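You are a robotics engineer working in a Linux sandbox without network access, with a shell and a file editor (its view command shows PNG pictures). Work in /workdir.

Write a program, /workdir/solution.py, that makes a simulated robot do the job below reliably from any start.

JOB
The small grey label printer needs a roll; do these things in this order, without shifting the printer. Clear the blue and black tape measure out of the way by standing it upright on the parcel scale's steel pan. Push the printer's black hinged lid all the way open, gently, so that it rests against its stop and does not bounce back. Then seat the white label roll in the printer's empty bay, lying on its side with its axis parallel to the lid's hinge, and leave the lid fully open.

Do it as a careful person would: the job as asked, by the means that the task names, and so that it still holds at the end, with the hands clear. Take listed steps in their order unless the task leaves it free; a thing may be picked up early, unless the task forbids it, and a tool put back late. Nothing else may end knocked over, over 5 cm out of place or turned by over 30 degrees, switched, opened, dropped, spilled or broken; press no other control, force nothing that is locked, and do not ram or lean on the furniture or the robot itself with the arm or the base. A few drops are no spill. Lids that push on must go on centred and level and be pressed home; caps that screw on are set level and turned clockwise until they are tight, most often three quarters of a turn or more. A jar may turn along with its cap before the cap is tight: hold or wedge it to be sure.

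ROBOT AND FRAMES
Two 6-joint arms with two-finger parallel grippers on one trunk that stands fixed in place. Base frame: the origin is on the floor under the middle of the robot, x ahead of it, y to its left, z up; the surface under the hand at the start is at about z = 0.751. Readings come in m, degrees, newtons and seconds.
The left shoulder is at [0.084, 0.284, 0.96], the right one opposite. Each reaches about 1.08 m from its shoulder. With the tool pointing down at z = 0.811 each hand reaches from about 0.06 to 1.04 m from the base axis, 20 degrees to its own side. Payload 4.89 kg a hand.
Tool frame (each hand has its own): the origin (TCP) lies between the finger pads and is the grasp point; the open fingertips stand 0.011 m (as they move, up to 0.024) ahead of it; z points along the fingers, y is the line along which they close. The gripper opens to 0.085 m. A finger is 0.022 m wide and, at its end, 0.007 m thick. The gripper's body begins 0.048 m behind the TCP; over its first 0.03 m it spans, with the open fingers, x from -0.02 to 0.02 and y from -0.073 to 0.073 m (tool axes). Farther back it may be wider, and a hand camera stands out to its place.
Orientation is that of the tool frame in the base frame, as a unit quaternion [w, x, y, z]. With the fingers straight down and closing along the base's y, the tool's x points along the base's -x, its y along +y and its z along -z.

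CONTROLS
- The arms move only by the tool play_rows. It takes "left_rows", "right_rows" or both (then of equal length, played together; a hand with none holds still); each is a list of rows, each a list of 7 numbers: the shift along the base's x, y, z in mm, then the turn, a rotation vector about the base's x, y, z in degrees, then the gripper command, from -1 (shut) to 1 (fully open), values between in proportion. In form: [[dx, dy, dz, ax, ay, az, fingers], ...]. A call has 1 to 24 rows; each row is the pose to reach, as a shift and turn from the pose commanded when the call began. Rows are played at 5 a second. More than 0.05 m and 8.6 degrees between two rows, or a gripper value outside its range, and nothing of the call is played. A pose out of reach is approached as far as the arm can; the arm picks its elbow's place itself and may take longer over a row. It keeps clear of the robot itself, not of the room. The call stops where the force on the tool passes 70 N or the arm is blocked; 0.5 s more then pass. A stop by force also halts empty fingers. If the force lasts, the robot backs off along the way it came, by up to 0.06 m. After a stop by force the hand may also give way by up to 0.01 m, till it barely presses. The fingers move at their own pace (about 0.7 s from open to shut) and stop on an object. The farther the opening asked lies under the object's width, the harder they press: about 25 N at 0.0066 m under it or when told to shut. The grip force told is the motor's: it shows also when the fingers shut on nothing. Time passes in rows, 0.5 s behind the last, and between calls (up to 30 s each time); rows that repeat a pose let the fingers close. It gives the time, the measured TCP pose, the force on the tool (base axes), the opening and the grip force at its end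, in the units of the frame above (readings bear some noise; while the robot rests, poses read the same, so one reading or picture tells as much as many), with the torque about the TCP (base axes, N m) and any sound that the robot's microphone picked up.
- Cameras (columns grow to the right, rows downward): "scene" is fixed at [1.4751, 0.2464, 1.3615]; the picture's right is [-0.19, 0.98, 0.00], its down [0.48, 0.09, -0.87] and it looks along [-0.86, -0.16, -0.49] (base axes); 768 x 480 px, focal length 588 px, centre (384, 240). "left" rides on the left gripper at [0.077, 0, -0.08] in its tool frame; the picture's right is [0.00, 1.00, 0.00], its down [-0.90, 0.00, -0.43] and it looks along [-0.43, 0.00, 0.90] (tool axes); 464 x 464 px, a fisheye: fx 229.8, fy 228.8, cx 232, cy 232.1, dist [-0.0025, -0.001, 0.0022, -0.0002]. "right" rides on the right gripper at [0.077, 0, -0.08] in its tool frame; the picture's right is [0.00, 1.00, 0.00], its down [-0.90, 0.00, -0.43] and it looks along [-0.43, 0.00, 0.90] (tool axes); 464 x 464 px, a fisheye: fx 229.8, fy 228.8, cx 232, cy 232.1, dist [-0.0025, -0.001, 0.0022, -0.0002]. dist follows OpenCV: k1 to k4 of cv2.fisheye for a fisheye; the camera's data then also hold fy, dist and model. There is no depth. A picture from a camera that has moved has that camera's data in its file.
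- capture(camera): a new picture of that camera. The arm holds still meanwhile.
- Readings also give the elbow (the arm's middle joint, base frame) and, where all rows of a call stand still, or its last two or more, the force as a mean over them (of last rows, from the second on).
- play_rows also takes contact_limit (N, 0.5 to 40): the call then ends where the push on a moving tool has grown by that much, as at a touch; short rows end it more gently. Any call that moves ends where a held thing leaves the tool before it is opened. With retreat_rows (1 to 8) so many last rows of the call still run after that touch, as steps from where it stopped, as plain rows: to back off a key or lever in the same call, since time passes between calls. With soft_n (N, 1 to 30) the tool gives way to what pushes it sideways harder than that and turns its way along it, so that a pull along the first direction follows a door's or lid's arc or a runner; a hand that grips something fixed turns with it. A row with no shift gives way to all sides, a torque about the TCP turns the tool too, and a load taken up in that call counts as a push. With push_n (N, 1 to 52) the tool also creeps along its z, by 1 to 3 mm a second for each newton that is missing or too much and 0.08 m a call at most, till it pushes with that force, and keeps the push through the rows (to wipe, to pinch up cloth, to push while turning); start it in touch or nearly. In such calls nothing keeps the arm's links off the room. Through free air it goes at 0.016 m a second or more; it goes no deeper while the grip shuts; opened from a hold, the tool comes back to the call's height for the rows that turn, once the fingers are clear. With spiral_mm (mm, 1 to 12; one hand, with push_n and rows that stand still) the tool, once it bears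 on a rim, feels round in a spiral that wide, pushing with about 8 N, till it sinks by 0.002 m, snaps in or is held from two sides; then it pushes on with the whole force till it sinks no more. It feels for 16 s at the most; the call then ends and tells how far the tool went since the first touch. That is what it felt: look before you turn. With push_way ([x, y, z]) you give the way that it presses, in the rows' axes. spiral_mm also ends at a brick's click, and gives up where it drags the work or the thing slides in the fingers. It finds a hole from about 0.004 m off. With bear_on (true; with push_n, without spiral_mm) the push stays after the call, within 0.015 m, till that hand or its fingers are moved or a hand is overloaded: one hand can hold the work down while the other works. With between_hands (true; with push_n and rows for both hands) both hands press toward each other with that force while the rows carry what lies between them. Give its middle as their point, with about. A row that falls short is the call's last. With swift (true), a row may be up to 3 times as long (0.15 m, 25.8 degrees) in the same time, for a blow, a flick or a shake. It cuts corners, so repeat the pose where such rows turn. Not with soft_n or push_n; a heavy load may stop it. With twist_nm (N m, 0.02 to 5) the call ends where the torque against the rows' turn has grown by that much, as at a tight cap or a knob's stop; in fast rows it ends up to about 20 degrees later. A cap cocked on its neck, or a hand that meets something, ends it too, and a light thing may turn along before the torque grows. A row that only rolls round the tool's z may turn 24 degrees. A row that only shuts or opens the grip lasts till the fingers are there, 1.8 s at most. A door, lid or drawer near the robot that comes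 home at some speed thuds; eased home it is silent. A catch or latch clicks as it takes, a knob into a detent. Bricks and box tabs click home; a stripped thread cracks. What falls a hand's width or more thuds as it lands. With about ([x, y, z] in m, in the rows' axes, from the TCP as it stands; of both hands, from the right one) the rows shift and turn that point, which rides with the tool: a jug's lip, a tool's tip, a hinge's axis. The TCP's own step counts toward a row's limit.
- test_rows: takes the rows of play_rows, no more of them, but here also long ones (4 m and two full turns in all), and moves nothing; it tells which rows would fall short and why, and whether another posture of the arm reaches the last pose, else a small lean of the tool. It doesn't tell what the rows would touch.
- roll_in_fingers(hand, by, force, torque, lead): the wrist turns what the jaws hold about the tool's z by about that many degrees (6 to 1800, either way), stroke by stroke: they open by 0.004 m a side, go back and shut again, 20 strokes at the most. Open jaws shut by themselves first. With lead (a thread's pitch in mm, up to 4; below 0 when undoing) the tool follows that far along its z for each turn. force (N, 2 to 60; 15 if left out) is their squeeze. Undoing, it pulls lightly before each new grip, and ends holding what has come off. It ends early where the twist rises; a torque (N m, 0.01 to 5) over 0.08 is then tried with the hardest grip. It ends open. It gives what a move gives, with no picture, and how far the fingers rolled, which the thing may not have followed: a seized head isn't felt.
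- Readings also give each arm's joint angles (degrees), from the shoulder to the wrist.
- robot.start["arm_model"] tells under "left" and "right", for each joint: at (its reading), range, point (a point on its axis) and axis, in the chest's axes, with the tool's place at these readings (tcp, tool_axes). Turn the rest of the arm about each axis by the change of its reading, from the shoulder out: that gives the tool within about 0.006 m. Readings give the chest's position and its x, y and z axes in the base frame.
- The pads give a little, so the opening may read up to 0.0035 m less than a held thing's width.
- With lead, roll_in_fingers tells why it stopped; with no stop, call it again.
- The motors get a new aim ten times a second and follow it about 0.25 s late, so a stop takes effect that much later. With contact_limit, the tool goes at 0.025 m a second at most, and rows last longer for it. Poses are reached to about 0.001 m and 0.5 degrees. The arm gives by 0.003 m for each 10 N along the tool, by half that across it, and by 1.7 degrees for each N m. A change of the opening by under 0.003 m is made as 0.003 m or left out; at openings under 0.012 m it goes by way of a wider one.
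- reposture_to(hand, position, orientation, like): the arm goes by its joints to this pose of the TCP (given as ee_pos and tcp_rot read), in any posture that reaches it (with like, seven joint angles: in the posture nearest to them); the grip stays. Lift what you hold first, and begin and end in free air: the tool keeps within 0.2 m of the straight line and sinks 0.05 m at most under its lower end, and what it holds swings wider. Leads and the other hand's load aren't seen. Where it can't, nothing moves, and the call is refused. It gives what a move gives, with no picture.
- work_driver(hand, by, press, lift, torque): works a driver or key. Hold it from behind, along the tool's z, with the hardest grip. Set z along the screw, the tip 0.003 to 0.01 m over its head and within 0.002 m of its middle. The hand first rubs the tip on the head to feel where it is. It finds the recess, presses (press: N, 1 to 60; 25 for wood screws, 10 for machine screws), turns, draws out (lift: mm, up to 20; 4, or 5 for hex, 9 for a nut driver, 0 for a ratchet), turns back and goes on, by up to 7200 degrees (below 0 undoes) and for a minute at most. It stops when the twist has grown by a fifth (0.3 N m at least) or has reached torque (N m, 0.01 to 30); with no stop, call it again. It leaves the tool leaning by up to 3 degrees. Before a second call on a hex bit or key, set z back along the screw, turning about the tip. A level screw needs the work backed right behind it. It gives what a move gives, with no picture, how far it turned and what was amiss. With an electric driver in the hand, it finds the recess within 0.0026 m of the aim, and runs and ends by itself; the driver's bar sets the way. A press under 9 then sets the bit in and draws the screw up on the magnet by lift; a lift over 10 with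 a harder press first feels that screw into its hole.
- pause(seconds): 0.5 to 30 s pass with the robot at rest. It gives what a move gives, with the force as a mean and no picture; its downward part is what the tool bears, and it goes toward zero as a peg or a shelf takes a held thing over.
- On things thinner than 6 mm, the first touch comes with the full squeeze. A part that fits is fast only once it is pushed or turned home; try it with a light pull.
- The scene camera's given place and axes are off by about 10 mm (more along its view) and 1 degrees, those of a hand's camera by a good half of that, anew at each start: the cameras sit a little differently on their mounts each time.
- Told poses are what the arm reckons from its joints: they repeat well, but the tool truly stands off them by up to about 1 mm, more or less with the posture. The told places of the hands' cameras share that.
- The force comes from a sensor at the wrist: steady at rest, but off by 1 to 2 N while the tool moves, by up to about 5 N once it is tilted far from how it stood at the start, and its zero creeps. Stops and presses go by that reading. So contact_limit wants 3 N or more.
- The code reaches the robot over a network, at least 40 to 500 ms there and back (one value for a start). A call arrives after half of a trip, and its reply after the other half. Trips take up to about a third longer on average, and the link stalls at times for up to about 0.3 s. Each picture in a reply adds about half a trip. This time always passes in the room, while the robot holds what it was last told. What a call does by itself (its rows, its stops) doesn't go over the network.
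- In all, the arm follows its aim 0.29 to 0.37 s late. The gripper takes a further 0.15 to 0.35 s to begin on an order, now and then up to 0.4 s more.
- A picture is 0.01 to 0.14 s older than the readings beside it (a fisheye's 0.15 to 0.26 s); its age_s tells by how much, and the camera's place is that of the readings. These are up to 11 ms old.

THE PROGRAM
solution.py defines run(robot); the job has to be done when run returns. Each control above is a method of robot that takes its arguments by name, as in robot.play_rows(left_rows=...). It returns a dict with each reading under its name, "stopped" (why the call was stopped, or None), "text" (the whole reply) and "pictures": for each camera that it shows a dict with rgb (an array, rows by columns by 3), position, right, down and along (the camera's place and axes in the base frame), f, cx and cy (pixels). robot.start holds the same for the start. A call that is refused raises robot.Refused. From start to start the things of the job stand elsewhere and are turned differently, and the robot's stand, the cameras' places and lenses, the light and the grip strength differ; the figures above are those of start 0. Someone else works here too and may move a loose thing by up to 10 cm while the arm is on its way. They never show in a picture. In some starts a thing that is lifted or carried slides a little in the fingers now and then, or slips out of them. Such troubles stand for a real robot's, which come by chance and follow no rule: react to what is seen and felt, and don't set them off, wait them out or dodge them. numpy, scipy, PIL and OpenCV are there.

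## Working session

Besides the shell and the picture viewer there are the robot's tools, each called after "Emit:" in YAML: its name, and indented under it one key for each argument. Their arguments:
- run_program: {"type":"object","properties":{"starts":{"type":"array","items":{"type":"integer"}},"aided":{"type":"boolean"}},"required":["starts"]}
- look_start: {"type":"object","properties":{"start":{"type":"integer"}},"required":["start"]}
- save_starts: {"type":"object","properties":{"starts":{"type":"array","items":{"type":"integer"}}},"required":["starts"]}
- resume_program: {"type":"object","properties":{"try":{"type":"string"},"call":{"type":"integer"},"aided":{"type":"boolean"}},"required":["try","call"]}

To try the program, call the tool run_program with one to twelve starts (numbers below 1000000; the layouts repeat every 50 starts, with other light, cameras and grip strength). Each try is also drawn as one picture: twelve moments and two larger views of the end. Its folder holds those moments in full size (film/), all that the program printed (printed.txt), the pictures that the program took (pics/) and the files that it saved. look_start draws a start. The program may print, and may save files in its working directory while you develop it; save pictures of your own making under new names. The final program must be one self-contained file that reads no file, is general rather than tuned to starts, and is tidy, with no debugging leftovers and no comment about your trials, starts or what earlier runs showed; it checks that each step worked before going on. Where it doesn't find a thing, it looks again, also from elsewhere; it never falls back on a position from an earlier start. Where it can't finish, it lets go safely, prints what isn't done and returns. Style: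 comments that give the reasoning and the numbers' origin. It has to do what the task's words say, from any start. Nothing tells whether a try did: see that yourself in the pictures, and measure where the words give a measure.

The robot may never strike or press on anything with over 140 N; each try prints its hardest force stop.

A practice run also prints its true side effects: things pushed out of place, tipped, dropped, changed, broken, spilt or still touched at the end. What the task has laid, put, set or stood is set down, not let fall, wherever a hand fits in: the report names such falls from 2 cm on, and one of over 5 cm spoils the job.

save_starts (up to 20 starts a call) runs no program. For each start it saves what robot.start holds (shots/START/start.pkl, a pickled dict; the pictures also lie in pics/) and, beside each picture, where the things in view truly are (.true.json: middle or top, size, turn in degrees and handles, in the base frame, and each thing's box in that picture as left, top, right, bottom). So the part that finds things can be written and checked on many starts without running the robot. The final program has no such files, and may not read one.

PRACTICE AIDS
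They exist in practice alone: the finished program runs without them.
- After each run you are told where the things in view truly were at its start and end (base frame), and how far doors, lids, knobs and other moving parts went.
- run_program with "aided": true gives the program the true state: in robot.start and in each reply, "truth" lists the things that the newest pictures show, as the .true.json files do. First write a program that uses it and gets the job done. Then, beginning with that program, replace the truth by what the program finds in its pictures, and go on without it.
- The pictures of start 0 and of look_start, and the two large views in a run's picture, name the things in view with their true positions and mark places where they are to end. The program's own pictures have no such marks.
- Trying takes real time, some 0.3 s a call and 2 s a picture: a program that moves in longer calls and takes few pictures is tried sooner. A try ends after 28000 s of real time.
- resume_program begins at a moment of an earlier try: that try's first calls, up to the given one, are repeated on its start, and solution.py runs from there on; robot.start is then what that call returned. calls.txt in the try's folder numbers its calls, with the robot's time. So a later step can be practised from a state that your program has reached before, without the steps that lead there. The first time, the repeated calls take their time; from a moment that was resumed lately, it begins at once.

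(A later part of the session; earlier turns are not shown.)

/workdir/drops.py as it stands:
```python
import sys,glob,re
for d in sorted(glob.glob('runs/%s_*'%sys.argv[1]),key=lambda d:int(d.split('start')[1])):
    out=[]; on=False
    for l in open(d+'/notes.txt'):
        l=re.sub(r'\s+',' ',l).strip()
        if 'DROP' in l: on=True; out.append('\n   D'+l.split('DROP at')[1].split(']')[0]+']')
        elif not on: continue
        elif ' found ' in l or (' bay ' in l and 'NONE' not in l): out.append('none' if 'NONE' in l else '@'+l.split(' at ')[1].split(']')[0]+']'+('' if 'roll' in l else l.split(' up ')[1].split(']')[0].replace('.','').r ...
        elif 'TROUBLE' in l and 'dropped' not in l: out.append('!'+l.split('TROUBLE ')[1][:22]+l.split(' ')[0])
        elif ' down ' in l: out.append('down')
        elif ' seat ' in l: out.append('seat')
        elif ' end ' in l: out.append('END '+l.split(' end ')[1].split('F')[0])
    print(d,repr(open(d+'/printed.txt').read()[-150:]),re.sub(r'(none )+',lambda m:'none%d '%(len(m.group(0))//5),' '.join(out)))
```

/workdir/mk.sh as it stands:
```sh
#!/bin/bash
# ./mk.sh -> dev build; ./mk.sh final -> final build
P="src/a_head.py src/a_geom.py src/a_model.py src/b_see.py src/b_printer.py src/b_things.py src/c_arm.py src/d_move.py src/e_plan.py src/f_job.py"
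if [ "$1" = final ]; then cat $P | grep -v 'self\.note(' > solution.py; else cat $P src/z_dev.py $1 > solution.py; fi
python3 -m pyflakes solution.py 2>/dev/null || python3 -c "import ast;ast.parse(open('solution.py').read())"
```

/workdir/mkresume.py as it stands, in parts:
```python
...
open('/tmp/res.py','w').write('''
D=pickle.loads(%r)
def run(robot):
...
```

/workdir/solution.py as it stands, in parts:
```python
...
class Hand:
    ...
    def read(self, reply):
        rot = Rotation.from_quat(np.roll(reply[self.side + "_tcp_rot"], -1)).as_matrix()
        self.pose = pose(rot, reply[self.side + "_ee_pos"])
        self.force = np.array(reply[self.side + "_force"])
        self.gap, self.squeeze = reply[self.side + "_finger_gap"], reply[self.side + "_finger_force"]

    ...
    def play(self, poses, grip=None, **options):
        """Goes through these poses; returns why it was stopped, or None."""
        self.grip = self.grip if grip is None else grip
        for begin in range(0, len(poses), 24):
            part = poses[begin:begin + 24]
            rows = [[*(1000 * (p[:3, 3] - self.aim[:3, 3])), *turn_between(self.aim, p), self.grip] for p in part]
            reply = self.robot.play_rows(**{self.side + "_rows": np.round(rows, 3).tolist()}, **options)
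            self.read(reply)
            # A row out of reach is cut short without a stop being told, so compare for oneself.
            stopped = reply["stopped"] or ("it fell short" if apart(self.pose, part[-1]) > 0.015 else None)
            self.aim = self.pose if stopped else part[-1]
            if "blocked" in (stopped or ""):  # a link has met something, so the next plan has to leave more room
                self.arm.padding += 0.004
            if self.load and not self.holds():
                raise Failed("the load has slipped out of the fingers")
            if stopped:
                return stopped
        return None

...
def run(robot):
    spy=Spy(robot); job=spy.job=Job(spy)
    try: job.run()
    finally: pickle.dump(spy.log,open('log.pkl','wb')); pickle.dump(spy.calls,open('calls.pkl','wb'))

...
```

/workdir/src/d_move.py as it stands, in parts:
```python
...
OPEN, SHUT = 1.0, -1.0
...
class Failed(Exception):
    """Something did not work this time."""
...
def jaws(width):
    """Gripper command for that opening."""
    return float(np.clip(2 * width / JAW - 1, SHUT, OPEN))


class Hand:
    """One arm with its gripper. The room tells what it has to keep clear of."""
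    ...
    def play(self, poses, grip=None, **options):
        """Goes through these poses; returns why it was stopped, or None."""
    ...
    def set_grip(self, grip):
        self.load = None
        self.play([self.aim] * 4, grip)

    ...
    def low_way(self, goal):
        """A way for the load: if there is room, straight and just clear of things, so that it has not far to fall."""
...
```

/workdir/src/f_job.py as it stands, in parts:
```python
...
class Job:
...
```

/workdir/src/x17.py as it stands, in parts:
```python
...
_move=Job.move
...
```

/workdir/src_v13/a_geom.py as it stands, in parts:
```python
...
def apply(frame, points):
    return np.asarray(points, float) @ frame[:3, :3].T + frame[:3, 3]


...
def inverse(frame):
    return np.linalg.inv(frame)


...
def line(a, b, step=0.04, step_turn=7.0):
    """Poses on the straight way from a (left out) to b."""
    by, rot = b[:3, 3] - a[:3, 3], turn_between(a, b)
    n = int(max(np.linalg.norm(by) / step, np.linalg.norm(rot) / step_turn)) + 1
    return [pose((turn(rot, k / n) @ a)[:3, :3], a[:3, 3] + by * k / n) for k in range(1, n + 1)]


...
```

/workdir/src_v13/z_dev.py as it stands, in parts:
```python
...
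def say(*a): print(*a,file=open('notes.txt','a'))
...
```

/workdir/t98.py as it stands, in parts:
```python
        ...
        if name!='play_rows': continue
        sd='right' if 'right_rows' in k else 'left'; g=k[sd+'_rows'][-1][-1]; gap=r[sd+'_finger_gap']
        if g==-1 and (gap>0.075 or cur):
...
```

Emit:
run_program:
  starts: [40108,40337,40605,40722,40829]
  aided: true

```text
start 40108: the program ran to its end; ended at 930 s after 321 calls; force stops 0; side effects: none; picture: runs/082_start40108/film.png
truly, at the start (base frame, m): tape measure middle [0.849, 0.22, 0.906], turned -87.0 degrees; scale platter top [0.81, -0.113, 0.809], turned -87.0 degrees; printer lid middle [0.847, 0.22, 0.867], turned to -0.0 degrees (shut 0.0, open 100.0); label roll middle [0.42, -0.189, 0.788], turned 61.0 degrees; bench lamp switch middle [0.464, 0.439, 1.142], turned to 8.0 degrees (shut -8.0, open 8.0); daylight lamp box middle [0.529, -0.336, 0.861], turned -87.0 degrees; tare button middle [0.649, -0.182, 0.797], slid to -0.0 (shut 0.0, open 0.003); short carton flap middle [0.783, -0.38, 1.045], turned to 120.0 degrees (shut 0.0, open 120.0); scale switch middle [0.652, -0.247, 0.797], turned to 8.0 degrees (shut -8.0, open 8.0); parcel scale middle [0.78, -0.114, 0.78], turned -87.0 degrees; daylight lamp box middle [0.534, -0.471, 0.861], turned -82.0 degrees; print button middle [0.732, 0.259, 0.875], slid to -0.0 (shut 0.0, open 0.003); printer switch middle [0.737, 0.169, 0.876], turned to -8.0 degrees (shut -8.0, open 8.0); daylight lamp box middle [0.729, -0.456, 0.872], turned 3.0 degrees
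truly, at the end (base frame, m): tape measure middle [0.803, -0.104, 0.843], turned -144.0 degrees; scale platter top [0.81, -0.113, 0.809], turned -87.0 degrees; printer lid middle [0.921, 0.223, 0.927], turned to 100.0 degrees (shut 0.0, open 100.0); label roll middle [0.844, 0.222, 0.807], turned 93.0 degrees; long carton flap middle [0.647, -0.651, 1.05], turned to 120.0 degrees (shut 0.0, open 120.0); daylight lamp box middle [0.534, -0.471, 0.861], turned -82.0 degrees; daylight lamp box middle [0.543, -0.606, 0.861], turned -91.0 degrees; daylight lamp box middle [0.529, -0.336, 0.861], turned -87.0 degrees; short carton flap middle [0.783, -0.38, 1.045], turned to 120.0 degrees (shut 0.0, open 120.0)
truly, parts that move: printer lid turns from 0 (shut) to 100 (open) degrees: -0 at the start, -0 to 100 on the way, 100 at the end; bench lamp switch turns from -8 (shut) to 8 (open) degrees: 8 at the start, 8 to 8 on the way, 8 at the end; tare button slides from 0 (shut) to 3 (open) mm: -0 at the start, -0 to -0 on the way, -0 at the end; short carton flap turns from 0 (shut) to 120 (open) degrees: 120 at the start, 120 to 120 on the way, 120 at the end; scale switch turns from -8 (shut) to 8 (open) degrees: 8 at the start, 8 to 8 on the way, 8 at the end; print button slides from 0 (shut) to 3 (open) mm: -0 at the start, -0 to -0 on the way, -0 at the end; printer switch turns from -8 (shut) to 8 (open) degrees: -8 at the start, -8 to -5.4 on the way, -8 at the end; long carton flap turns from 0 (shut) to 120 (open) degrees: 120 at the start, 120 to 120 on the way, 120 at the end

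start 40337: the program ran to its end; ended at 1073 s after 328 calls; force stops 0; side effects: label roll on the floor; picture: runs/082_start40337/film.png
truly, at the start (base frame, m): tape measure middle [0.883, 0.117, 0.912], turned -94.0 degrees; scale platter top [0.754, -0.13, 0.816], turned -11.0 degrees; printer lid middle [0.882, 0.117, 0.873], turned to -0.0 degrees (shut 0.0, open 100.0); label roll middle [0.366, 0.095, 0.795], turned 7.0 degrees; bench lamp switch middle [0.526, 0.38, 1.148], turned to 8.0 degrees (shut -8.0, open 8.0); print button middle [0.772, 0.17, 0.882], slid to -0.0 (shut 0.0, open 0.003); cleaning rag middle [0.393, 0.273, 0.756], its own corners [[0.257, 0.329, 0.756], [0.259, 0.326, 0.757], [0.517, 0.343, 0.757], [0.518, 0.344, 0.756]], 52% lying open; printer switch middle [0.766, 0.08, 0.882], turned to -8.0 degrees (shut -8.0, open 8.0); daylight lamp box middle [0.5, -0.398, 0.868], turned -94.0 degrees
truly, at the end (base frame, m): tape measure middle [0.756, -0.128, 0.849], turned -132.0 degrees; scale platter top [0.754, -0.13, 0.816], turned -11.0 degrees; printer lid middle [0.955, 0.113, 0.934], turned to 100.0 degrees (shut 0.0, open 100.0); bench lamp switch middle [0.526, 0.38, 1.148], turned to 8.0 degrees (shut -8.0, open 8.0); long carton flap middle [0.581, -0.724, 1.057], turned to 120.0 degrees (shut 0.0, open 120.0); short carton flap middle [0.747, -0.471, 1.052], turned to 120.0 degrees (shut 0.0, open 120.0); daylight lamp box middle [0.489, -0.532, 0.868], turned -89.0 degrees; daylight lamp box middle [0.5, -0.398, 0.868], turned -94.0 degrees; daylight lamp box middle [0.483, -0.667, 0.868], turned -98.0 degrees; daylight lamp box middle [0.685, -0.54, 0.879], turned -4.0 degrees
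truly, parts that move: printer lid turns from 0 (shut) to 100 (open) degrees: -0 at the start, -0 to 100 on the way, 100 at the end; bench lamp switch turns from -8 (shut) to 8 (open) degrees: 8 at the start, 8 to 8 on the way, 8 at the end; print button slides from 0 (shut) to 3 (open) mm: -0 at the start, -0 to -0 on the way, -0 at the end; printer switch turns from -8 (shut) to 8 (open) degrees: -8 at the start, -8 to -8 on the way, -8 at the end; long carton flap turns from 0 (shut) to 120 (open) degrees: 120 at the start, 120 to 120 on the way, 120 at the end; short carton flap turns from 0 (shut) to 120 (open) degrees: 120 at the start, 120 to 120 on the way, 120 at the end; tare button slides from 0 (shut) to 3 (open) mm: -0 at the start, -0 to -0 on the way, -0 at the end; scale switch turns from -8 (shut) to 8 (open) degrees: 8 at the start, 8 to 8 on the way, 8 at the end
Giving up: the roll is not to be seen. Not done: seat the roll.

start 40605: the program ran to its end; ended at 750 s after 250 calls; force stops 0; side effects: label roll on the floor; picture: runs/082_start40605/film.png
truly, at the start (base frame, m): tape measure middle [0.923, 0.067, 0.91], turned -97.0 degrees; scale platter top [0.804, -0.329, 0.813], turned -100.0 degrees; printer lid middle [0.921, 0.067, 0.871], turned to -0.0 degrees (shut 0.0, open 100.0); label roll middle [0.341, -0.079, 0.792], turned -104.0 degrees; bench lamp switch middle [0.579, 0.347, 1.146], turned to 8.0 degrees (shut -8.0, open 8.0); cleaning rag middle [0.441, 0.246, 0.754], its own corners [[0.308, 0.308, 0.753], [0.309, 0.305, 0.755], [0.568, 0.309, 0.755], [0.569, 0.311, 0.753]], 52% lying open; print button middle [0.814, 0.125, 0.88], slid to -0.0 (shut 0.0, open 0.003); daylight lamp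 box middle [0.516, -0.429, 0.865], turned -97.0 degrees; short carton flap middle [0.759, -0.514, 1.05], turned to 120.0 degrees (shut 0.0, open 120.0); tare button middle [0.632, -0.362, 0.801], slid to -0.0 (shut 0.0, open 0.003)
truly, at the end (base frame, m): tape measure middle [0.759, -0.27, 0.847], turned 142.0 degrees; scale platter top [0.804, -0.329, 0.813], turned -100.0 degrees; printer lid middle [0.994, 0.059, 0.931], turned to 100.0 degrees (shut 0.0, open 100.0); label roll middle [0.887, 1.525, 0.042], turned -7.0 degrees; bench lamp switch middle [0.579, 0.347, 1.146], turned to 8.0 degrees (shut -8.0, open 8.0); long carton flap middle [0.581, -0.759, 1.055], turned to 120.0 degrees (shut 0.0, open 120.0); daylight lamp box middle [0.499, -0.563, 0.865], turned -92.0 degrees; short carton flap middle [0.759, -0.514, 1.05], turned to 120.0 degrees (shut 0.0, open 120.0); daylight lamp box middle [0.516, -0.429, 0.865], turned -97.0 degrees; daylight lamp box middle [0.486, -0.697, 0.865], turned -101.0 degrees
truly, parts that move: printer lid turns from 0 (shut) to 100 (open) degrees: -0 at the start, -0 to 100 on the way, 100 at the end; bench lamp switch turns from -8 (shut) to 8 (open) degrees: 8 at the start, 8 to 8 on the way, 8 at the end; print button slides from 0 (shut) to 3 (open) mm: -0 at the start, -0 to 0.1 on the way, -0 at the end; short carton flap turns from 0 (shut) to 120 (open) degrees: 120 at the start, 120 to 120 on the way, 120 at the end; tare button slides from 0 (shut) to 3 (open) mm: -0 at the start, -0 to -0 on the way, -0 at the end; printer switch turns from -8 (shut) to 8 (open) degrees: -8 at the start, -8 to 8 on the way, -8 at the end; long carton flap turns from 0 (shut) to 120 (open) degrees: 120 at the start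, 120 to 120 on the way, 120 at the end; long carton flap turns from 0 (shut) to 120 (open) degrees: 120 at the start, 120 to 120 on the way, 120 at the end
Giving up: the roll is not to be seen. Not done: seat the roll.

start 40722: the program ran to its end; ended at 917 s after 317 calls; force stops 0; side effects: label roll on the floor; picture: runs/082_start40722/film.png
truly, at the start (base frame, m): tape measure middle [0.876, 0.316, 0.909], turned -85.0 degrees; scale platter top [0.851, -0.018, 0.813], turned -85.0 degrees; printer lid middle [0.874, 0.316, 0.87], turned to -0.0 degrees (shut 0.0, open 100.0); label roll middle [0.516, 0.035, 0.792], turned -142.0 degrees; bench lamp switch middle [0.481, 0.518, 1.145], turned to 8.0 degrees (shut -8.0, open 8.0); print button middle [0.758, 0.35, 0.879], slid to -0.0 (shut 0.0, open 0.003); cleaning rag middle [0.367, 0.391, 0.753], its own corners [[0.224, 0.425, 0.752], [0.226, 0.422, 0.754], [0.479, 0.48, 0.754], [0.479, 0.482, 0.753]], 52% lying open; printer switch middle [0.766, 0.261, 0.879], turned to -8.0 degrees (shut -8.0, open 8.0)
truly, at the end (base frame, m): tape measure middle [0.849, -0.015, 0.846], turned -84.0 degrees; scale platter top [0.851, -0.018, 0.813], turned -85.0 degrees; printer lid middle [0.947, 0.321, 0.931], turned to 99.5 degrees (shut 0.0, open 100.0); label roll middle [0.218, 0.002, 0.041], turned -132.0 degrees; long carton flap middle [0.712, -0.563, 1.054], turned to 120.0 degrees (shut 0.0, open 120.0); daylight lamp box middle [0.606, -0.522, 0.865], turned -89.0 degrees; daylight lamp box middle [0.591, -0.388, 0.865], turned -80.0 degrees; daylight lamp box middle [0.616, -0.652, 0.865], turned -82.0 degrees
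truly, parts that move: printer lid turns from 0 (shut) to 100 (open) degrees: -0 at the start, -0 to 100 on the way, 99.5 at the end; bench lamp switch turns from -8 (shut) to 8 (open) degrees: 8 at the start, 8 to 8 on the way, 8 at the end; print button slides from 0 (shut) to 3 (open) mm: -0 at the start, -0 to -0 on the way, -0 at the end; printer switch turns from -8 (shut) to 8 (open) degrees: -8 at the start, -8 to -8 on the way, -8 at the end; long carton flap turns from 0 (shut) to 120 (open) degrees: 120 at the start, 120 to 120 on the way, 120 at the end; long carton flap turns from 0 (shut) to 120 (open) degrees: 120 at the start, 120 to 120 on the way, 120 at the end; tare button slides from 0 (shut) to 3 (open) mm: -0 at the start, -0 to -0 on the way, -0 at the end; long carton flap turns from 0 (shut) to 120 (open) degrees: -0.2 at the start, -0.2 to -0.2 on the way, -0.2 at the end
Giving up: the roll is not to be seen. Not done: seat the roll.

start 40829: the program ran to its end; ended at 1420 s after 480 calls; force stops 0; side effects: label roll on the floor; picture: runs/082_start40829/film.png
truly, at the start (base frame, m): tape measure middle [0.946, 0.114, 0.9], turned -96.0 degrees; scale platter top [0.858, -0.209, 0.804], turned -96.0 degrees; printer lid middle [0.944, 0.114, 0.862], turned to -0.0 degrees (shut 0.0, open 100.0); label roll middle [0.597, 0.136, 0.783], turned -165.0 degrees; bench lamp switch middle [0.597, 0.388, 1.136], turned to 8.0 degrees (shut -8.0, open 8.0); cleaning rag middle [0.461, 0.285, 0.744], its own corners [[0.327, 0.345, 0.744], [0.328, 0.342, 0.745], [0.587, 0.351, 0.746], [0.588, 0.353, 0.744]], 52% lying open; print button middle [0.836, 0.17, 0.87], slid to -0.0 (shut 0.0, open 0.003);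 daylight lamp box middle [0.547, -0.388, 0.856], turned -96.0 degrees; printer switch middle [0.827, 0.081, 0.87], turned to -8.0 degrees (shut -8.0, open 8.0)
truly, at the end (base frame, m): tape measure middle [0.819, -0.115, 0.837], turned -176.0 degrees; scale platter top [0.858, -0.209, 0.804], turned -96.0 degrees; printer lid middle [1.017, 0.107, 0.922], turned to 100.0 degrees (shut 0.0, open 100.0); label roll middle [0.062, 0.296, 0.033], turned -73.0 degrees; long carton flap middle [0.617, -0.717, 1.045], turned to 120.0 degrees (shut 0.0, open 120.0); daylight lamp box middle [0.532, -0.522, 0.856], turned -91.0 degrees; daylight lamp box middle [0.547, -0.388, 0.856], turned -96.0 degrees; short carton flap middle [0.791, -0.469, 1.04], turned to 120.0 degrees (shut 0.0, open 120.0); daylight lamp box middle [0.521, -0.657, 0.856], turned -100.0 degrees
truly, parts that move: printer lid turns from 0 (shut) to 100 (open) degrees: -0 at the start, -0 to 100 on the way, 100 at the end; bench lamp switch turns from -8 (shut) to 8 (open) degrees: 8 at the start, 8 to 8 on the way, 8 at the end; print button slides from 0 (shut) to 3 (open) mm: -0 at the start, -0 to -0 on the way, -0 at the end; printer switch turns from -8 (shut) to 8 (open) degrees: -8 at the start, -8 to -8 on the way, -8 at the end; long carton flap turns from 0 (shut) to 120 (open) degrees: 120 at the start, 120 to 120 on the way, 120 at the end; short carton flap turns from 0 (shut) to 120 (open) degrees: 120 at the start, 120 to 120 on the way, 120 at the end; tare button slides from 0 (shut) to 3 (open) mm: -0 at the start, -0 to -0 on the way, -0 at the end; scale switch turns from -8 (shut) to 8 (open) degrees: 8 at the start, 8 to 8 on the way, 8 at the end
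Giving up: the roll is not to be seen. Not done: seat the roll.
```

```bash
cd /workdir && python3 drops.py 082
```

```text
runs/082_start40108 '' 
   D [-0.325 -0.164 0.018] none3 @[-0.714 -0.099 -0.078] down @[-0.551 -0.101 -0.078] 
   D [-0.265 -0.106 0.054] @[-0.46 -0.198 -0.078] 
   D [-0.193 -0.025 0.089] none3 @[-0.18 -0.016 0.052] !the load has slipped o#279 @[-0.39 -0.257 -0.078] seat @[-0.066 0. -0.059] @[-0.123 -0.321 -0.023][0 0 1] END lid 100.0 [1. 0. 0.] [1. 0. 0.] 
runs/082_start40337 'Giving up: the roll is not to be seen. Not done: seat the roll.\n' 
   D [-0.278 -0.016 0.044] @[-0.274 -0.017 -0.032] 
   D [-0.337 -0.093 0.279] none36 END lid 100.0 [0. 1. 0.] [0. 0. 0.] 
runs/082_start40605 'Giving up: the roll is not to be seen. Not done: seat the roll.\n' 
   D [-0.214 -0.02 0.084] none21 END lid 100.0 [0. 0. 0.] [0. 0. 0.] 
runs/082_start40722 'Giving up: the roll is not to be seen. Not done: seat the roll.\n' 
   D [-0.249 -0.066 0.071] none3 @[-0.32 -0.095 -0.075] down @[-0.381 0.016 -0.074] 
   D [-0.244 -0.067 0.075] none15 END lid 99.5 [ 1. -1. 0.] [1. 1. 0.] 
runs/082_start40829 'Giving up: the roll is not to be seen. Not done: seat the roll.\n' 
   D [-0.366 -0.062 -0.034] @[-0.471 0.014 -0.078] 
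   D [-0.307 -0.043 0.161] none17 @[-0.17 -0.013 0.02 ] !the roll has moved lid#244 none20 @[-0.17 -0.014 0.019] !the fingers did not ge#359 none21 END lid 100.0 [0. 0. 0.] [0. 0. 0.] 
```

```bash
cd /workdir && cat > t105.py <<'EOF'
import pickle,glob,numpy as np,re
res={}; slips=[]
for f in sorted(glob.glob('runs/0[5-7]*/calls.pkl')):
    d=f.split('/')[1]
    src=open(f.replace('calls.pkl','solution.py')).read()
    if 'low_way' not in src or 'D=pickle.loads' in src or '_lower' in src: continue
    C=pickle.load(open(f,'rb')); LL=pickle.load(open(f.replace('calls','log'),'rb'))
    if not LL or LL[-1]['printer'] is None: continue
    P=np.linalg.inv(LL[-1]['printer']); prev=None; top={'roll':-1,'tape':-1}
    for n,name,k,r in C:
        if name!='play_rows': continue
        sd='right' if 'right_rows' in k else 'left'; rows=np.array(k[sd+'_rows'])
        if prev is not None and rows[0,6]==-1 and prev[sd+'_finger_force']>10:
            g=prev[sd+'_finger_gap']; w='roll' if g>0.074 else 'tape'
            z=(prev[sd+'_ee_pos'][2]+rows[:,2].max()/1000)+P[2,3]; top[w]=max(top[w],z)
            if 'left the tool' in str(r['stopped']): slips.append((d,w,(P@np.r_[r[sd+'_ee_pos'],1])[:3].round(2).tolist()))
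        prev=r
    res[d]=top
print(len(res)); print('roll',np.percentile([t['roll'] for t in res.values()],[10,50,90,100]).round(3),[(d,round(t['roll'],2)) for d,t in res.items() if t['roll']>0.125])
print('tape',np.percentile([t['tape'] for t in res.values()],[10,50,90,100]).round(3),[(d,round(t['tape'],2)) for d,t in res.items() if t['tape']>0.125])
for s in slips: print(*s)
EOF
python3 t105.py; grep -B3 "DROP" runs/082_start40337/notes.txt runs/082_start40829/notes.txt | sed 's/lid.*F/F/' | cut -c1-150
```

```text
24
roll [0.088 0.09  0.091 0.205] [('075_start219', np.float64(0.21))]
tape [0.081 0.083 0.086 0.112] []
051_start44 roll [-0.06, -0.0, 0.01]
070_start304 roll [-0.48, -0.2, -0.03]
075_start10 roll [-0.06, -0.0, 0.06]
runs/082_start40337/notes.txt-#128 0s found roll at [-0.474 -0.046 -0.078] up [0. 0. 1.] merit [1.7  1.97 1.89] err [-0.1  0.4  0.6] -0.7 tilt 7
runs/082_start40337/notes.txt-#130 0s near roll at [-0.474 -0.046 -0.078] up [0. 0. 1.] merit [1.93] err [-0.5  0.4  0.6] -0.2 tilt 7
runs/082_start40337/notes.txt-#133 391s grip F [-0.8 -0.  -0.1] gap 0.0792 12.0269 0.0 [ 0.0005 -0.     -0.0023]
runs/082_start40337/notes.txt:#0 0s DROP at [-0.278 -0.016  0.044] [0.35 0.94 0.03]
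--
runs/082_start40337/notes.txt-#156 0s found roll at [-0.274 -0.017 -0.032] up [ 0. -1.  1.] merit [1.32 1.21 1.21] err [-2.2  0.3  3.6] 0.5 tilt 7
runs/082_start40337/notes.txt-#158 0s near roll at [-0.274 -0.016 -0.035] up [ 0. -1.  1.] merit [1.14] err [-1.6  0.7  0.9] 0.9 tilt 7
runs/082_start40337/notes.txt-#161 470s grip F [-1.3  0.5 -1.2] gap 0.0796 31.8495 0.0 [-0.0004  0.0022 -0.0008]
runs/082_start40337/notes.txt:#0 0s DROP at [-0.337 -0.093  0.279] [-0.41 -0.88 -0.25]
--
runs/082_start40829/notes.txt-#111 0s found roll at [-0.425 -0.082 -0.078] up [0. 0. 1.] merit [1.64 1.54 1.94] err [-0.7  0.5 -0.6] -0.3 tilt 72
runs/082_start40829/notes.txt-#113 0s near roll at [-0.425 -0.082 -0.078] up [0. 0. 1.] merit [1.47] err [-0.6  0.4 -0.6] -0.0 tilt 72
runs/082_start40829/notes.txt-#116 307s grip F [-0.2  0.6  2.8] gap 0.0796 12.0269 0.0 [ 0.0005 -0.     -0.0023]
runs/082_start40829/notes.txt:#0 0s DROP at [-0.366 -0.062 -0.034] [0.62 0.78 0.03]
--
runs/082_start40829/notes.txt-#131 0s found roll at [-0.471  0.014 -0.078] up [0. 0. 1.] merit [1.58 1.65 1.57] err [ 1.2  1.1 -0.6] 0.9 tilt 114
runs/082_start40829/notes.txt-#133 0s near roll at [-0.471  0.013 -0.078] up [0. 0. 1.] merit [1.67] err [ 1.3  1.2 -0.6] 0.3 tilt 114
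runs/082_start40829/notes.txt-#136 362s grip F [-1.7  0.6  3. ] gap 0.0791 6.0543 0.0 [-0.0002 -0.     -0.0024]
runs/082_start40829/notes.txt:#0 0s DROP at [-0.307 -0.043  0.161] [-0.02 -0.94 -0.33]
```

```bash
cd /workdir && cat > src/x18.py <<'EOF'

_carry=Hand.carry; JOB=[]; _move=Job.move
def move(self,thing,*a):
    JOB[:]=[self]; return _move(self,thing,*a)
Job.move=move
def carry(hand,goal):
    job=JOB[0]; P=inverse(job.room.printer)
    if not hasattr(job,'home'): job.home=hand.aim; job.goal=goal; job.drops=0; job.dice=np.random.default_rng(int(abs(goal[0,3])*1e7))
    if hand.load[1]<0.06 and job.drops<1:
        job.drops+=1
        way=[hand.aim,*hand.low_way(goal)]; way=[p for a,b in zip(way,way[1:]) for p in line(a,b,0.008)]
        ok=[k for k,p in enumerate(way) if -0.16<(P@p)[1,3]<-0.06] or range(len(way))
        k=job.dice.choice(ok); hand.play(way[:k+1])
        say('#0 0s DROP at',apply(P@hand.pose,hand.load[0]).round(3))
        load=hand.load; hand.set_grip(jaws(0.037)); hand.set_grip(SHUT); hand.load=load
        raise Failed('dropped')
    _carry(hand,goal)
Hand.carry=carry
TRIES=14
Job.open_lid=Job.seat_roll=lambda self:True
EOF
./mk.sh src/x18.py
```

```text
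(no output)
```

Emit:
run_program:
  starts: [41002,41110,41214,41333,41441,41519]
  aided: true

```text
start 41002: the program ran to its end; ended at 232 s after 74 calls; force stops 0; side effects: printer lid was not taken as far as it goes; picture: runs/083_start41002/film.png
truly, at the start (base frame, m): tape measure middle [0.857, 0.166, 0.915], turned -92.0 degrees; scale platter top [0.791, -0.162, 0.819], turned -92.0 degrees; printer lid middle [0.856, 0.166, 0.876], turned to -0.0 degrees (shut 0.0, open 100.0); label roll middle [0.502, -0.071, 0.798], turned -41.0 degrees; bench lamp switch middle [0.491, 0.417, 1.151], turned to 8.0 degrees (shut -8.0, open 8.0); print button middle [0.744, 0.215, 0.885], slid to -0.0 (shut 0.0, open 0.003)
truly, at the end (base frame, m): tape measure middle [0.733, -0.077, 0.852], turned 142.0 degrees; scale platter top [0.791, -0.162, 0.819], turned -92.0 degrees; printer lid middle [0.856, 0.166, 0.876], turned to -0.0 degrees (shut 0.0, open 100.0); label roll middle [0.502, -0.071, 0.798], turned -41.0 degrees; long carton flap middle [0.584, -0.685, 1.06], turned to 120.0 degrees (shut 0.0, open 120.0); daylight lamp box middle [0.486, -0.496, 0.871], turned -87.0 degrees; short carton flap middle [0.742, -0.426, 1.055], turned to 120.0 degrees (shut 0.0, open 120.0); daylight lamp box middle [0.484, -0.631, 0.871], turned -96.0 degrees; daylight lamp box middle [0.493, -0.361, 0.871], turned -92.0 degrees; daylight lamp box middle [0.682, -0.497, 0.882], turned -2.0 degrees; daylight lamp box middle [0.679, -0.573, 0.882], turned -2.0 degrees
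truly, parts that move: printer lid turns from 0 (shut) to 100 (open) degrees: -0 at the start, -0 to -0 on the way, -0 at the end; bench lamp switch turns from -8 (shut) to 8 (open) degrees: 8 at the start, 8 to 8 on the way, 8 at the end; print button slides from 0 (shut) to 3 (open) mm: -0 at the start, -0 to -0 on the way, -0 at the end; long carton flap turns from 0 (shut) to 120 (open) degrees: 120 at the start, 120 to 120 on the way, 120 at the end; short carton flap turns from 0 (shut) to 120 (open) degrees: 120 at the start, 120 to 120 on the way, 120 at the end; printer switch turns from -8 (shut) to 8 (open) degrees: -8 at the start, -8 to -8 on the way, -8 at the end; tare button slides from 0 (shut) to 3 (open) mm: -0 at the start, -0 to -0 on the way, -0 at the end; scale switch turns from -8 (shut) to 8 (open) degrees: 8 at the start, 8 to 8 on the way, 8 at the end

start 41110: the program ran to its end; ended at 640 s after 195 calls; force stops 0; side effects: tape measure tipped; tape measure was dropped, not set down; printer lid was not taken as far as it goes; tape measure was let fall 12 cm into its place; picture: runs/083_start41110/film.png
truly, at the start (base frame, m): tape measure middle [0.95, 0.273, 0.916], turned -83.0 degrees; scale platter top [0.92, -0.116, 0.819], turned -76.0 degrees; printer lid middle [0.949, 0.273, 0.877], turned to -0.0 degrees (shut 0.0, open 100.0); label roll middle [0.47, -0.049, 0.798], turned -145.0 degrees; bench lamp switch middle [0.551, 0.466, 1.152], turned to 8.0 degrees (shut -8.0, open 8.0); daylight lamp box middle [0.669, -0.303, 0.871], turned -83.0 degrees; cleaning rag middle [0.44, 0.336, 0.76], its own corners [[0.296, 0.367, 0.759], [0.298, 0.364, 0.761], [0.549, 0.428, 0.761], [0.55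, 0.43, 0.759]], 52% lying open; tare button middle [0.775, -0.215, 0.807], slid to -0.0 (shut 0.0, open 0.003); daylight lamp box middle [0.682, -0.437, 0.871], turned -78.0 degrees; short carton flap middle [0.925, -0.329, 1.056], turned to 120.0 degrees (shut 0.0, open 120.0); scale switch middle [0.79, -0.278, 0.807], turned to 8.0 degrees (shut -8.0, open 8.0)
truly, at the end (base frame, m): tape measure middle [0.969, 0.128, 0.777], turned -115.0 degrees; scale platter top [0.92, -0.116, 0.819], turned -77.0 degrees; printer lid middle [0.949, 0.273, 0.877], turned to -0.0 degrees (shut 0.0, open 100.0); label roll middle [0.47, -0.049, 0.798], turned -145.0 degrees; long carton flap middle [0.808, -0.609, 1.06], turned to 120.0 degrees (shut 0.0, open 120.0)
truly, parts that move: printer lid turns from 0 (shut) to 100 (open) degrees: -0 at the start, -0 to -0 on the way, -0 at the end; bench lamp switch turns from -8 (shut) to 8 (open) degrees: 8 at the start, 8 to 8 on the way, 8 at the end; tare button slides from 0 (shut) to 3 (open) mm: -0 at the start, -0 to -0 on the way, -0 at the end; short carton flap turns from 0 (shut) to 120 (open) degrees: 120 at the start, 120 to 120 on the way, 120 at the end; scale switch turns from -8 (shut) to 8 (open) degrees: 8 at the start, 8 to 8 on the way, 8 at the end; long carton flap turns from 0 (shut) to 120 (open) degrees: 120 at the start, 120 to 120 on the way, 120 at the end; printer switch turns from -8 (shut) to 8 (open) degrees: -8 at the start, -8 to -8 on the way, -8 at the end; print button slides from 0 (shut) to 3 (open) mm: -0 at the start, -0 to -0 on the way, -0 at the end
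Giving up: the arm has no room or reach to take the tape measure. Not done: stand the tape measure on the pan; open the lid; seat the roll.

start 41214: the program ran to its end; ended at 539 s after 152 calls; force stops 0; side effects: tape measure tipped; tape measure was dropped, not set down; printer lid was not taken as far as it goes; tape measure was let fall 9 cm into its place; picture: runs/083_start41214/film.png
truly, at the start (base frame, m): tape measure middle [0.846, 0.19, 0.911], turned -88.0 degrees; scale platter top [0.802, -0.158, 0.815], turned -88.0 degrees; printer lid middle [0.845, 0.19, 0.873], turned to -0.0 degrees (shut 0.0, open 100.0); label roll middle [0.261, -0.136, 0.794], turned 163.0 degrees; bench lamp switch middle [0.464, 0.414, 1.147], turned to 8.0 degrees (shut -8.0, open 8.0); print button middle [0.73, 0.23, 0.881], slid to -0.0 (shut 0.0, open 0.003); printer switch middle [0.733, 0.141, 0.881], turned to -8.0 degrees (shut -8.0, open 8.0); daylight lamp box middle [0.52, -0.362, 0.867], turned -88.0 degrees; cleaning rag middle [0.343, 0.293, 0.755], its own corners [[0.201, 0.334, 0.755], [0.203, 0.331, 0.756], [0.459, 0.375, 0.757], [0.459, 0.377, 0.755]], 52% lying open; tare button middle [0.64, -0.225, 0.802], slid to -0.0 (shut 0.0, open 0.003)
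truly, at the end (base frame, m): tape measure middle [0.827, 0.065, 0.795], turned 154.0 degrees; printer lid middle [0.845, 0.191, 0.873], turned to -0.0 degrees (shut 0.0, open 100.0); label roll middle [0.261, -0.136, 0.794], turned 163.0 degrees; bench lamp switch middle [0.464, 0.414, 1.147], turned to 8.0 degrees (shut -8.0, open 8.0); long carton flap middle [0.634, -0.679, 1.056], turned to 120.0 degrees (shut 0.0, open 120.0); daylight lamp box middle [0.523, -0.497, 0.867], turned -83.0 degrees; daylight lamp box middle [0.52, -0.362, 0.867], turned -88.0 degrees; short carton flap middle [0.773, -0.409, 1.051], turned to 120.0 degrees (shut 0.0, open 120.0); daylight lamp box middle [0.531, -0.632, 0.867], turned -92.0 degrees
truly, parts that move: printer lid turns from 0 (shut) to 100 (open) degrees: -0 at the start, -0 to -0 on the way, -0 at the end; bench lamp switch turns from -8 (shut) to 8 (open) degrees: 8 at the start, 8 to 8 on the way, 8 at the end; print button slides from 0 (shut) to 3 (open) mm: -0 at the start, -0 to -0 on the way, -0 at the end; printer switch turns from -8 (shut) to 8 (open) degrees: -8 at the start, -8 to -8 on the way, -8 at the end; tare button slides from 0 (shut) to 3 (open) mm: -0 at the start, -0 to -0 on the way, -0 at the end; long carton flap turns from 0 (shut) to 120 (open) degrees: 120 at the start, 120 to 120 on the way, 120 at the end; short carton flap turns from 0 (shut) to 120 (open) degrees: 120 at the start, 120 to 120 on the way, 120 at the end; long carton flap turns from 0 (shut) to 120 (open) degrees: 120 at the start, 120 to 120 on the way, 120 at the end
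Giving up: the arm has no room or reach to take the tape measure. Not done: stand the tape measure on the pan; open the lid; seat the roll.

start 41333: the program ran to its end; ended at 275 s after 81 calls; force stops 0; side effects: printer lid was not taken as far as it goes; picture: runs/083_start41333/film.png
truly, at the start (base frame, m): tape measure middle [0.893, 0.235, 0.907], turned -89.0 degrees; scale platter top [0.82, -0.094, 0.81], turned -98.0 degrees; printer lid middle [0.891, 0.235, 0.868], turned to -0.0 degrees (shut 0.0, open 100.0); label roll middle [0.525, -0.096, 0.789], turned 93.0 degrees; bench lamp switch middle [0.516, 0.469, 1.143], turned to 8.0 degrees (shut -8.0, open 8.0); daylight lamp box middle [0.552, -0.308, 0.862], turned -89.0 degrees; short carton flap middle [0.804, -0.362, 1.046], turned to 120.0 degrees (shut 0.0, open 120.0); scale switch middle [0.64, -0.198, 0.798], turned to 8.0 degrees (shut -8.0, open 8.0); tare button middle [0.649, -0.134, 0.798], slid to -0.0 (shut 0.0, open 0.003); daylight lamp box middle [0.552, -0.443, 0.862], turned -84.0 degrees; daylight lamp box middle [0.748, -0.435, 0.873], turned 1.0 degrees; parcel scale middle [0.79, -0.09, 0.781], turned -98.0 degrees; print button middle [0.778, 0.279, 0.876], slid to -0.0 (shut 0.0, open 0.003); printer switch middle [0.778, 0.189, 0.877], turned to -8.0 degrees (shut -8.0, open 8.0)
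truly, at the end (base frame, m): tape measure middle [0.829, -0.089, 0.844], turned -138.0 degrees; scale platter top [0.82, -0.094, 0.81], turned -98.0 degrees; printer lid middle [0.891, 0.236, 0.868], turned to -0.0 degrees (shut 0.0, open 100.0); label roll middle [0.525, -0.096, 0.789], turned 93.0 degrees; bench lamp switch middle [0.516, 0.469, 1.143], turned to 8.0 degrees (shut -8.0, open 8.0); long carton flap middle [0.658, -0.627, 1.051], turned to 120.0 degrees (shut 0.0, open 120.0); daylight lamp box middle [0.552, -0.443, 0.862], turned -84.0 degrees; daylight lamp box middle [0.556, -0.578, 0.862], turned -93.0 degrees; daylight lamp box middle [0.552, -0.308, 0.862], turned -89.0 degrees
truly, parts that move: printer lid turns from 0 (shut) to 100 (open) degrees: -0 at the start, -0 to -0 on the way, -0 at the end; bench lamp switch turns from -8 (shut) to 8 (open) degrees: 8 at the start, 8 to 8 on the way, 8 at the end; short carton flap turns from 0 (shut) to 120 (open) degrees: 120 at the start, 120 to 120 on the way, 120 at the end; scale switch turns from -8 (shut) to 8 (open) degrees: 8 at the start, 8 to 8 on the way, 8 at the end; tare button slides from 0 (shut) to 3 (open) mm: -0 at the start, -0 to -0 on the way, -0 at the end; print button slides from 0 (shut) to 3 (open) mm: -0 at the start, -0 to -0 on the way, -0 at the end; printer switch turns from -8 (shut) to 8 (open) degrees: -8 at the start, -8 to -8 on the way, -8 at the end; long carton flap turns from 0 (shut) to 120 (open) degrees: 120 at the start, 120 to 120 on the way, 120 at the end

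start 41441: the program ran to its end; ended at 268 s after 83 calls; force stops 0; side effects: printer lid was not taken as far as it goes; picture: runs/083_start41441/film.png
truly, at the start (base frame, m): tape measure middle [0.861, 0.251, 0.917], turned -86.0 degrees; scale platter top [0.829, -0.082, 0.82], turned -86.0 degrees; printer lid middle [0.859, 0.251, 0.878], turned to -0.0 degrees (shut 0.0, open 100.0); label roll middle [0.53, 0.053, 0.799], turned 161.0 degrees; bench lamp switch middle [0.471, 0.463, 1.153], turned to 8.0 degrees (shut -8.0, open 8.0); daylight lamp box middle [0.553, -0.311, 0.872], turned -86.0 degrees; tare button middle [0.669, -0.155, 0.808], slid to -0.0 (shut 0.0, open 0.003); cleaning rag middle [0.354, 0.338, 0.761], its own corners [[0.212, 0.375, 0.76], [0.213, 0.372, 0.762], [0.468, 0.424, 0.762], [0.468, 0.426, 0.76]], 52% lying open; print button middle [0.743, 0.288, 0.887], slid to -0.0 (shut 0.0, open 0.003); scale switch middle [0.674, -0.22, 0.808], turned to 8.0 degrees (shut -8.0, open 8.0)
truly, at the end (base frame, m): tape measure middle [0.834, -0.077, 0.854], turned -146.0 degrees; scale platter top [0.829, -0.082, 0.82], turned -86.0 degrees; printer lid middle [0.859, 0.251, 0.878], turned to -0.0 degrees (shut 0.0, open 100.0); label roll middle [0.53, 0.053, 0.799], turned 161.0 degrees; long carton flap middle [0.677, -0.623, 1.061], turned to 120.0 degrees (shut 0.0, open 120.0); daylight lamp box middle [0.56, -0.446, 0.872], turned -81.0 degrees; daylight lamp box middle [0.572, -0.58, 0.872], turned -90.0 degrees; daylight lamp box middle [0.553, -0.311, 0.872], turned -86.0 degrees
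truly, parts that move: printer lid turns from 0 (shut) to 100 (open) degrees: -0 at the start, -0 to -0 on the way, -0 at the end; bench lamp switch turns from -8 (shut) to 8 (open) degrees: 8 at the start, 8 to 8 on the way, 8 at the end; tare button slides from 0 (shut) to 3 (open) mm: -0 at the start, -0 to -0 on the way, -0 at the end; print button slides from 0 (shut) to 3 (open) mm: -0 at the start, -0 to -0 on the way, -0 at the end; scale switch turns from -8 (shut) to 8 (open) degrees: 8 at the start, 8 to 8 on the way, 8 at the end; long carton flap turns from 0 (shut) to 120 (open) degrees: 120 at the start, 120 to 120 on the way, 120 at the end; printer switch turns from -8 (shut) to 8 (open) degrees: -8 at the start, -8 to -8 on the way, -8 at the end; long carton flap turns from 0 (shut) to 120 (open) degrees: 120 at the start, 120 to 120 on the way, 120 at the end

start 41519: the program ran to its end; ended at 242 s after 76 calls; force stops 0; side effects: printer lid was not taken as far as it goes; picture: runs/083_start41519/film.png
truly, at the start (base frame, m): tape measure middle [0.71, -0.037, 0.9], turned 51.0 degrees; scale platter top [0.961, 0.184, 0.803], turned 51.0 degrees; printer lid middle [0.712, -0.038, 0.861], turned to -0.0 degrees (shut 0.0, open 100.0); label roll middle [1.003, -0.182, 0.784], turned 175.0 degrees; long carton flap middle [0.73, 0.462, 0.99], turned to -0.2 degrees (shut 0.0, open 120.0); label printer plug middle [0.607, -0.259, 0.815], turned 141.0 degrees; long carton flap middle [0.822, 0.387, 0.99], turned to -0.2 degrees (shut 0.0, open 120.0); print button middle [0.771, -0.145, 0.87], slid to -0.0 (shut 0.0, open 0.003); label printer cord middle [0.65, -0.18, 0.753]; printer switch middle [0.828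, -0.075, 0.87], turned to -8.0 degrees (shut -8.0, open 8.0); label printer middle [0.775, -0.09, 0.806], turned 51.0 degrees; bench lamp switch middle [0.851, -0.458, 1.136], turned to 8.0 degrees (shut -8.0, open 8.0); packed carton middle [0.776, 0.425, 0.866], turned 51.0 degrees
truly, at the end (base frame, m): tape measure middle [0.905, 0.108, 0.837], turned 52.0 degrees; scale platter top [0.961, 0.184, 0.803], turned 51.0 degrees; printer lid middle [0.712, -0.038, 0.861], turned to -0.0 degrees (shut 0.0, open 100.0); label roll middle [1.003, -0.182, 0.784], turned 175.0 degrees; long carton flap middle [0.73, 0.462, 0.99], turned to -0.2 degrees (shut 0.0, open 120.0); bench lamp switch middle [0.851, -0.458, 1.136], turned to 8.0 degrees (shut -8.0, open 8.0)
truly, parts that move: printer lid turns from 0 (shut) to 100 (open) degrees: -0 at the start, -0 to -0 on the way, -0 at the end; long carton flap turns from 0 (shut) to 120 (open) degrees: -0.2 at the start, -0.2 to -0.2 on the way, -0.2 at the end; long carton flap turns from 0 (shut) to 120 (open) degrees: -0.2 at the start, -0.2 to -0.2 on the way, -0.2 at the end; print button slides from 0 (shut) to 3 (open) mm: -0 at the start, -0 to -0 on the way, -0 at the end; printer switch turns from -8 (shut) to 8 (open) degrees: -8 at the start, -8 to -8 on the way, -8 at the end; bench lamp switch turns from -8 (shut) to 8 (open) degrees: 8 at the start, 8 to 8 on the way, 8 at the end; long carton flap turns from 0 (shut) to 120 (open) degrees: -0.2 at the start, -0.2 to -0.2 on the way, -0.2 at the end; tare button slides from 0 (shut) to 3 (open) mm: -0 at the start, -0 to -0 on the way, -0 at the end
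```

```bash
cd /workdir && python3 drops.py 083
```

```text
runs/083_start41002 '' 
   D [-0.074 -0.072 0.074] @[-0.158 -0.112 -0.078][1 0 0] down @[-0.176 -0.247 -0.023][0 0 1] @[-0.177 -0.247 -0.023][0 0 1] END lid -0.0 [-1. 0. 0.] [0. 1. 0.] 
runs/083_start41110 'Giving up: the arm has no room or reach to take the tape measure. Not done: stand the tape measure on the pan; open the lid; seat the roll.\n' 
   D [-0.108 -0.129 0.051] @[-0.057 -0.147 -0.099][ 0 -1 0] !the fingers did not ge#54 @[-0.058 -0.148 -0.099][ 0 -1 0] !the fingers did not ge#72 @[-0.056 -0.145 -0.099][ 0 -1 0] !the arm has no room or#81 @[-0.057 -0.147 -0.099][ 0 -1 0] !the fingers did not ge#100 @[-0.056 -0.145 -0.099][ 0 -1 0] !the arm has no room or#109 @[-0.057 -0.147 -0.099][ 0 -1 0] !the arm has no room or#119 @[-0.057 -0.148 -0.099][ 0 -1 0] !the fingers did not ge#136 @[-0.056 -0.145 -0.099][ 0 -1 0] !the arm has no room or#145 @[-0.057 -0.147 -0.099][ 0 -1 0] !the arm has no room or#155 @[-0.057 -0.148 -0.099][ 0 -1 0] !the arm has no room or#164 @[-0.057 -0.147 -0.099][ 0 -1 0] !the arm has no room or#174 @[-0.058 -0.148 -0.099][ 0 -1 0] !the arm has no room or#183 @[-0.057 -0.147 -0.099][ 0 -1 0] !the arm has no room or#193 END lid -0.0 [0. 0. 0.] [ 0. 0. -1.] 
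runs/083_start41214 'Giving up: the arm has no room or reach to take the tape measure. Not done: stand the tape measure on the pan; open the lid; seat the roll.\n' 
   D [-0.083 -0.118 0.061] @[-0.086 -0.125 -0.076][-1 0 0] !the arm has no room or#42 @[-0.086 -0.124 -0.077][-1 0 0] !the arm has no room or#51 @[-0.087 -0.124 -0.077][-1 0 0] !the arm has no room or#60 @[-0.086 -0.125 -0.077][-1 0 0] !the arm has no room or#69 @[-0.086 -0.125 -0.076][-1 0 0] !the arm has no room or#78 @[-0.086 -0.124 -0.077][-1 0 0] !the arm has no room or#87 @[-0.086 -0.124 -0.077][-1 0 0] !the arm has no room or#96 @[-0.087 -0.125 -0.076][-1 0 0] !the arm has no room or#105 @[-0.086 -0.124 -0.077][-1 0 0] !the arm has no room or#114 @[-0.087 -0.125 -0.077][-1 0 0] !the arm has no room or#123 @[-0.086 -0.125 -0.077][-1 0 0] !the arm has no room or#132 @[-0.086 -0.124 -0.077][-1 0 0] !the arm has no room or#141 @[-0.086 -0.125 -0.077][-1 0 0] !the arm has no room or#150 END lid -0.0 [0. 1. 0.] [0. 1. 0.] 
runs/083_start41333 '' 
   D [-0.096 -0.146 0.031] @[-0.092 -0.12 -0.032][ 1 0 1] down @[-0.127 -0.324 -0.024][0 0 1] @[-0.127 -0.323 -0.024][0 0 1] END lid -0.0 [0. 0. 0.] [0. 0. 0.] 
runs/083_start41441 '' 
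   D [-0.071 -0.058 0.074] down @[-0.06 -0.01 0.039][0 0 1] down @[-0.109 -0.325 -0.023][0 0 1] @[-0.11 -0.326 -0.023][0 0 1] END lid -0.0 [0. 0. 0.] [ 0. 0. -1.] 
runs/083_start41519 '' 
   D [-0.068 -0.152 0.028] @[-0.076 -0.145 -0.023][0 0 1] down @[-0.12 -0.237 -0.023][0 0 1] @[-0.12 -0.237 -0.023][0 0 1] END lid -0.0 [0. 0. 0.] [0. 0. 0.] 
```

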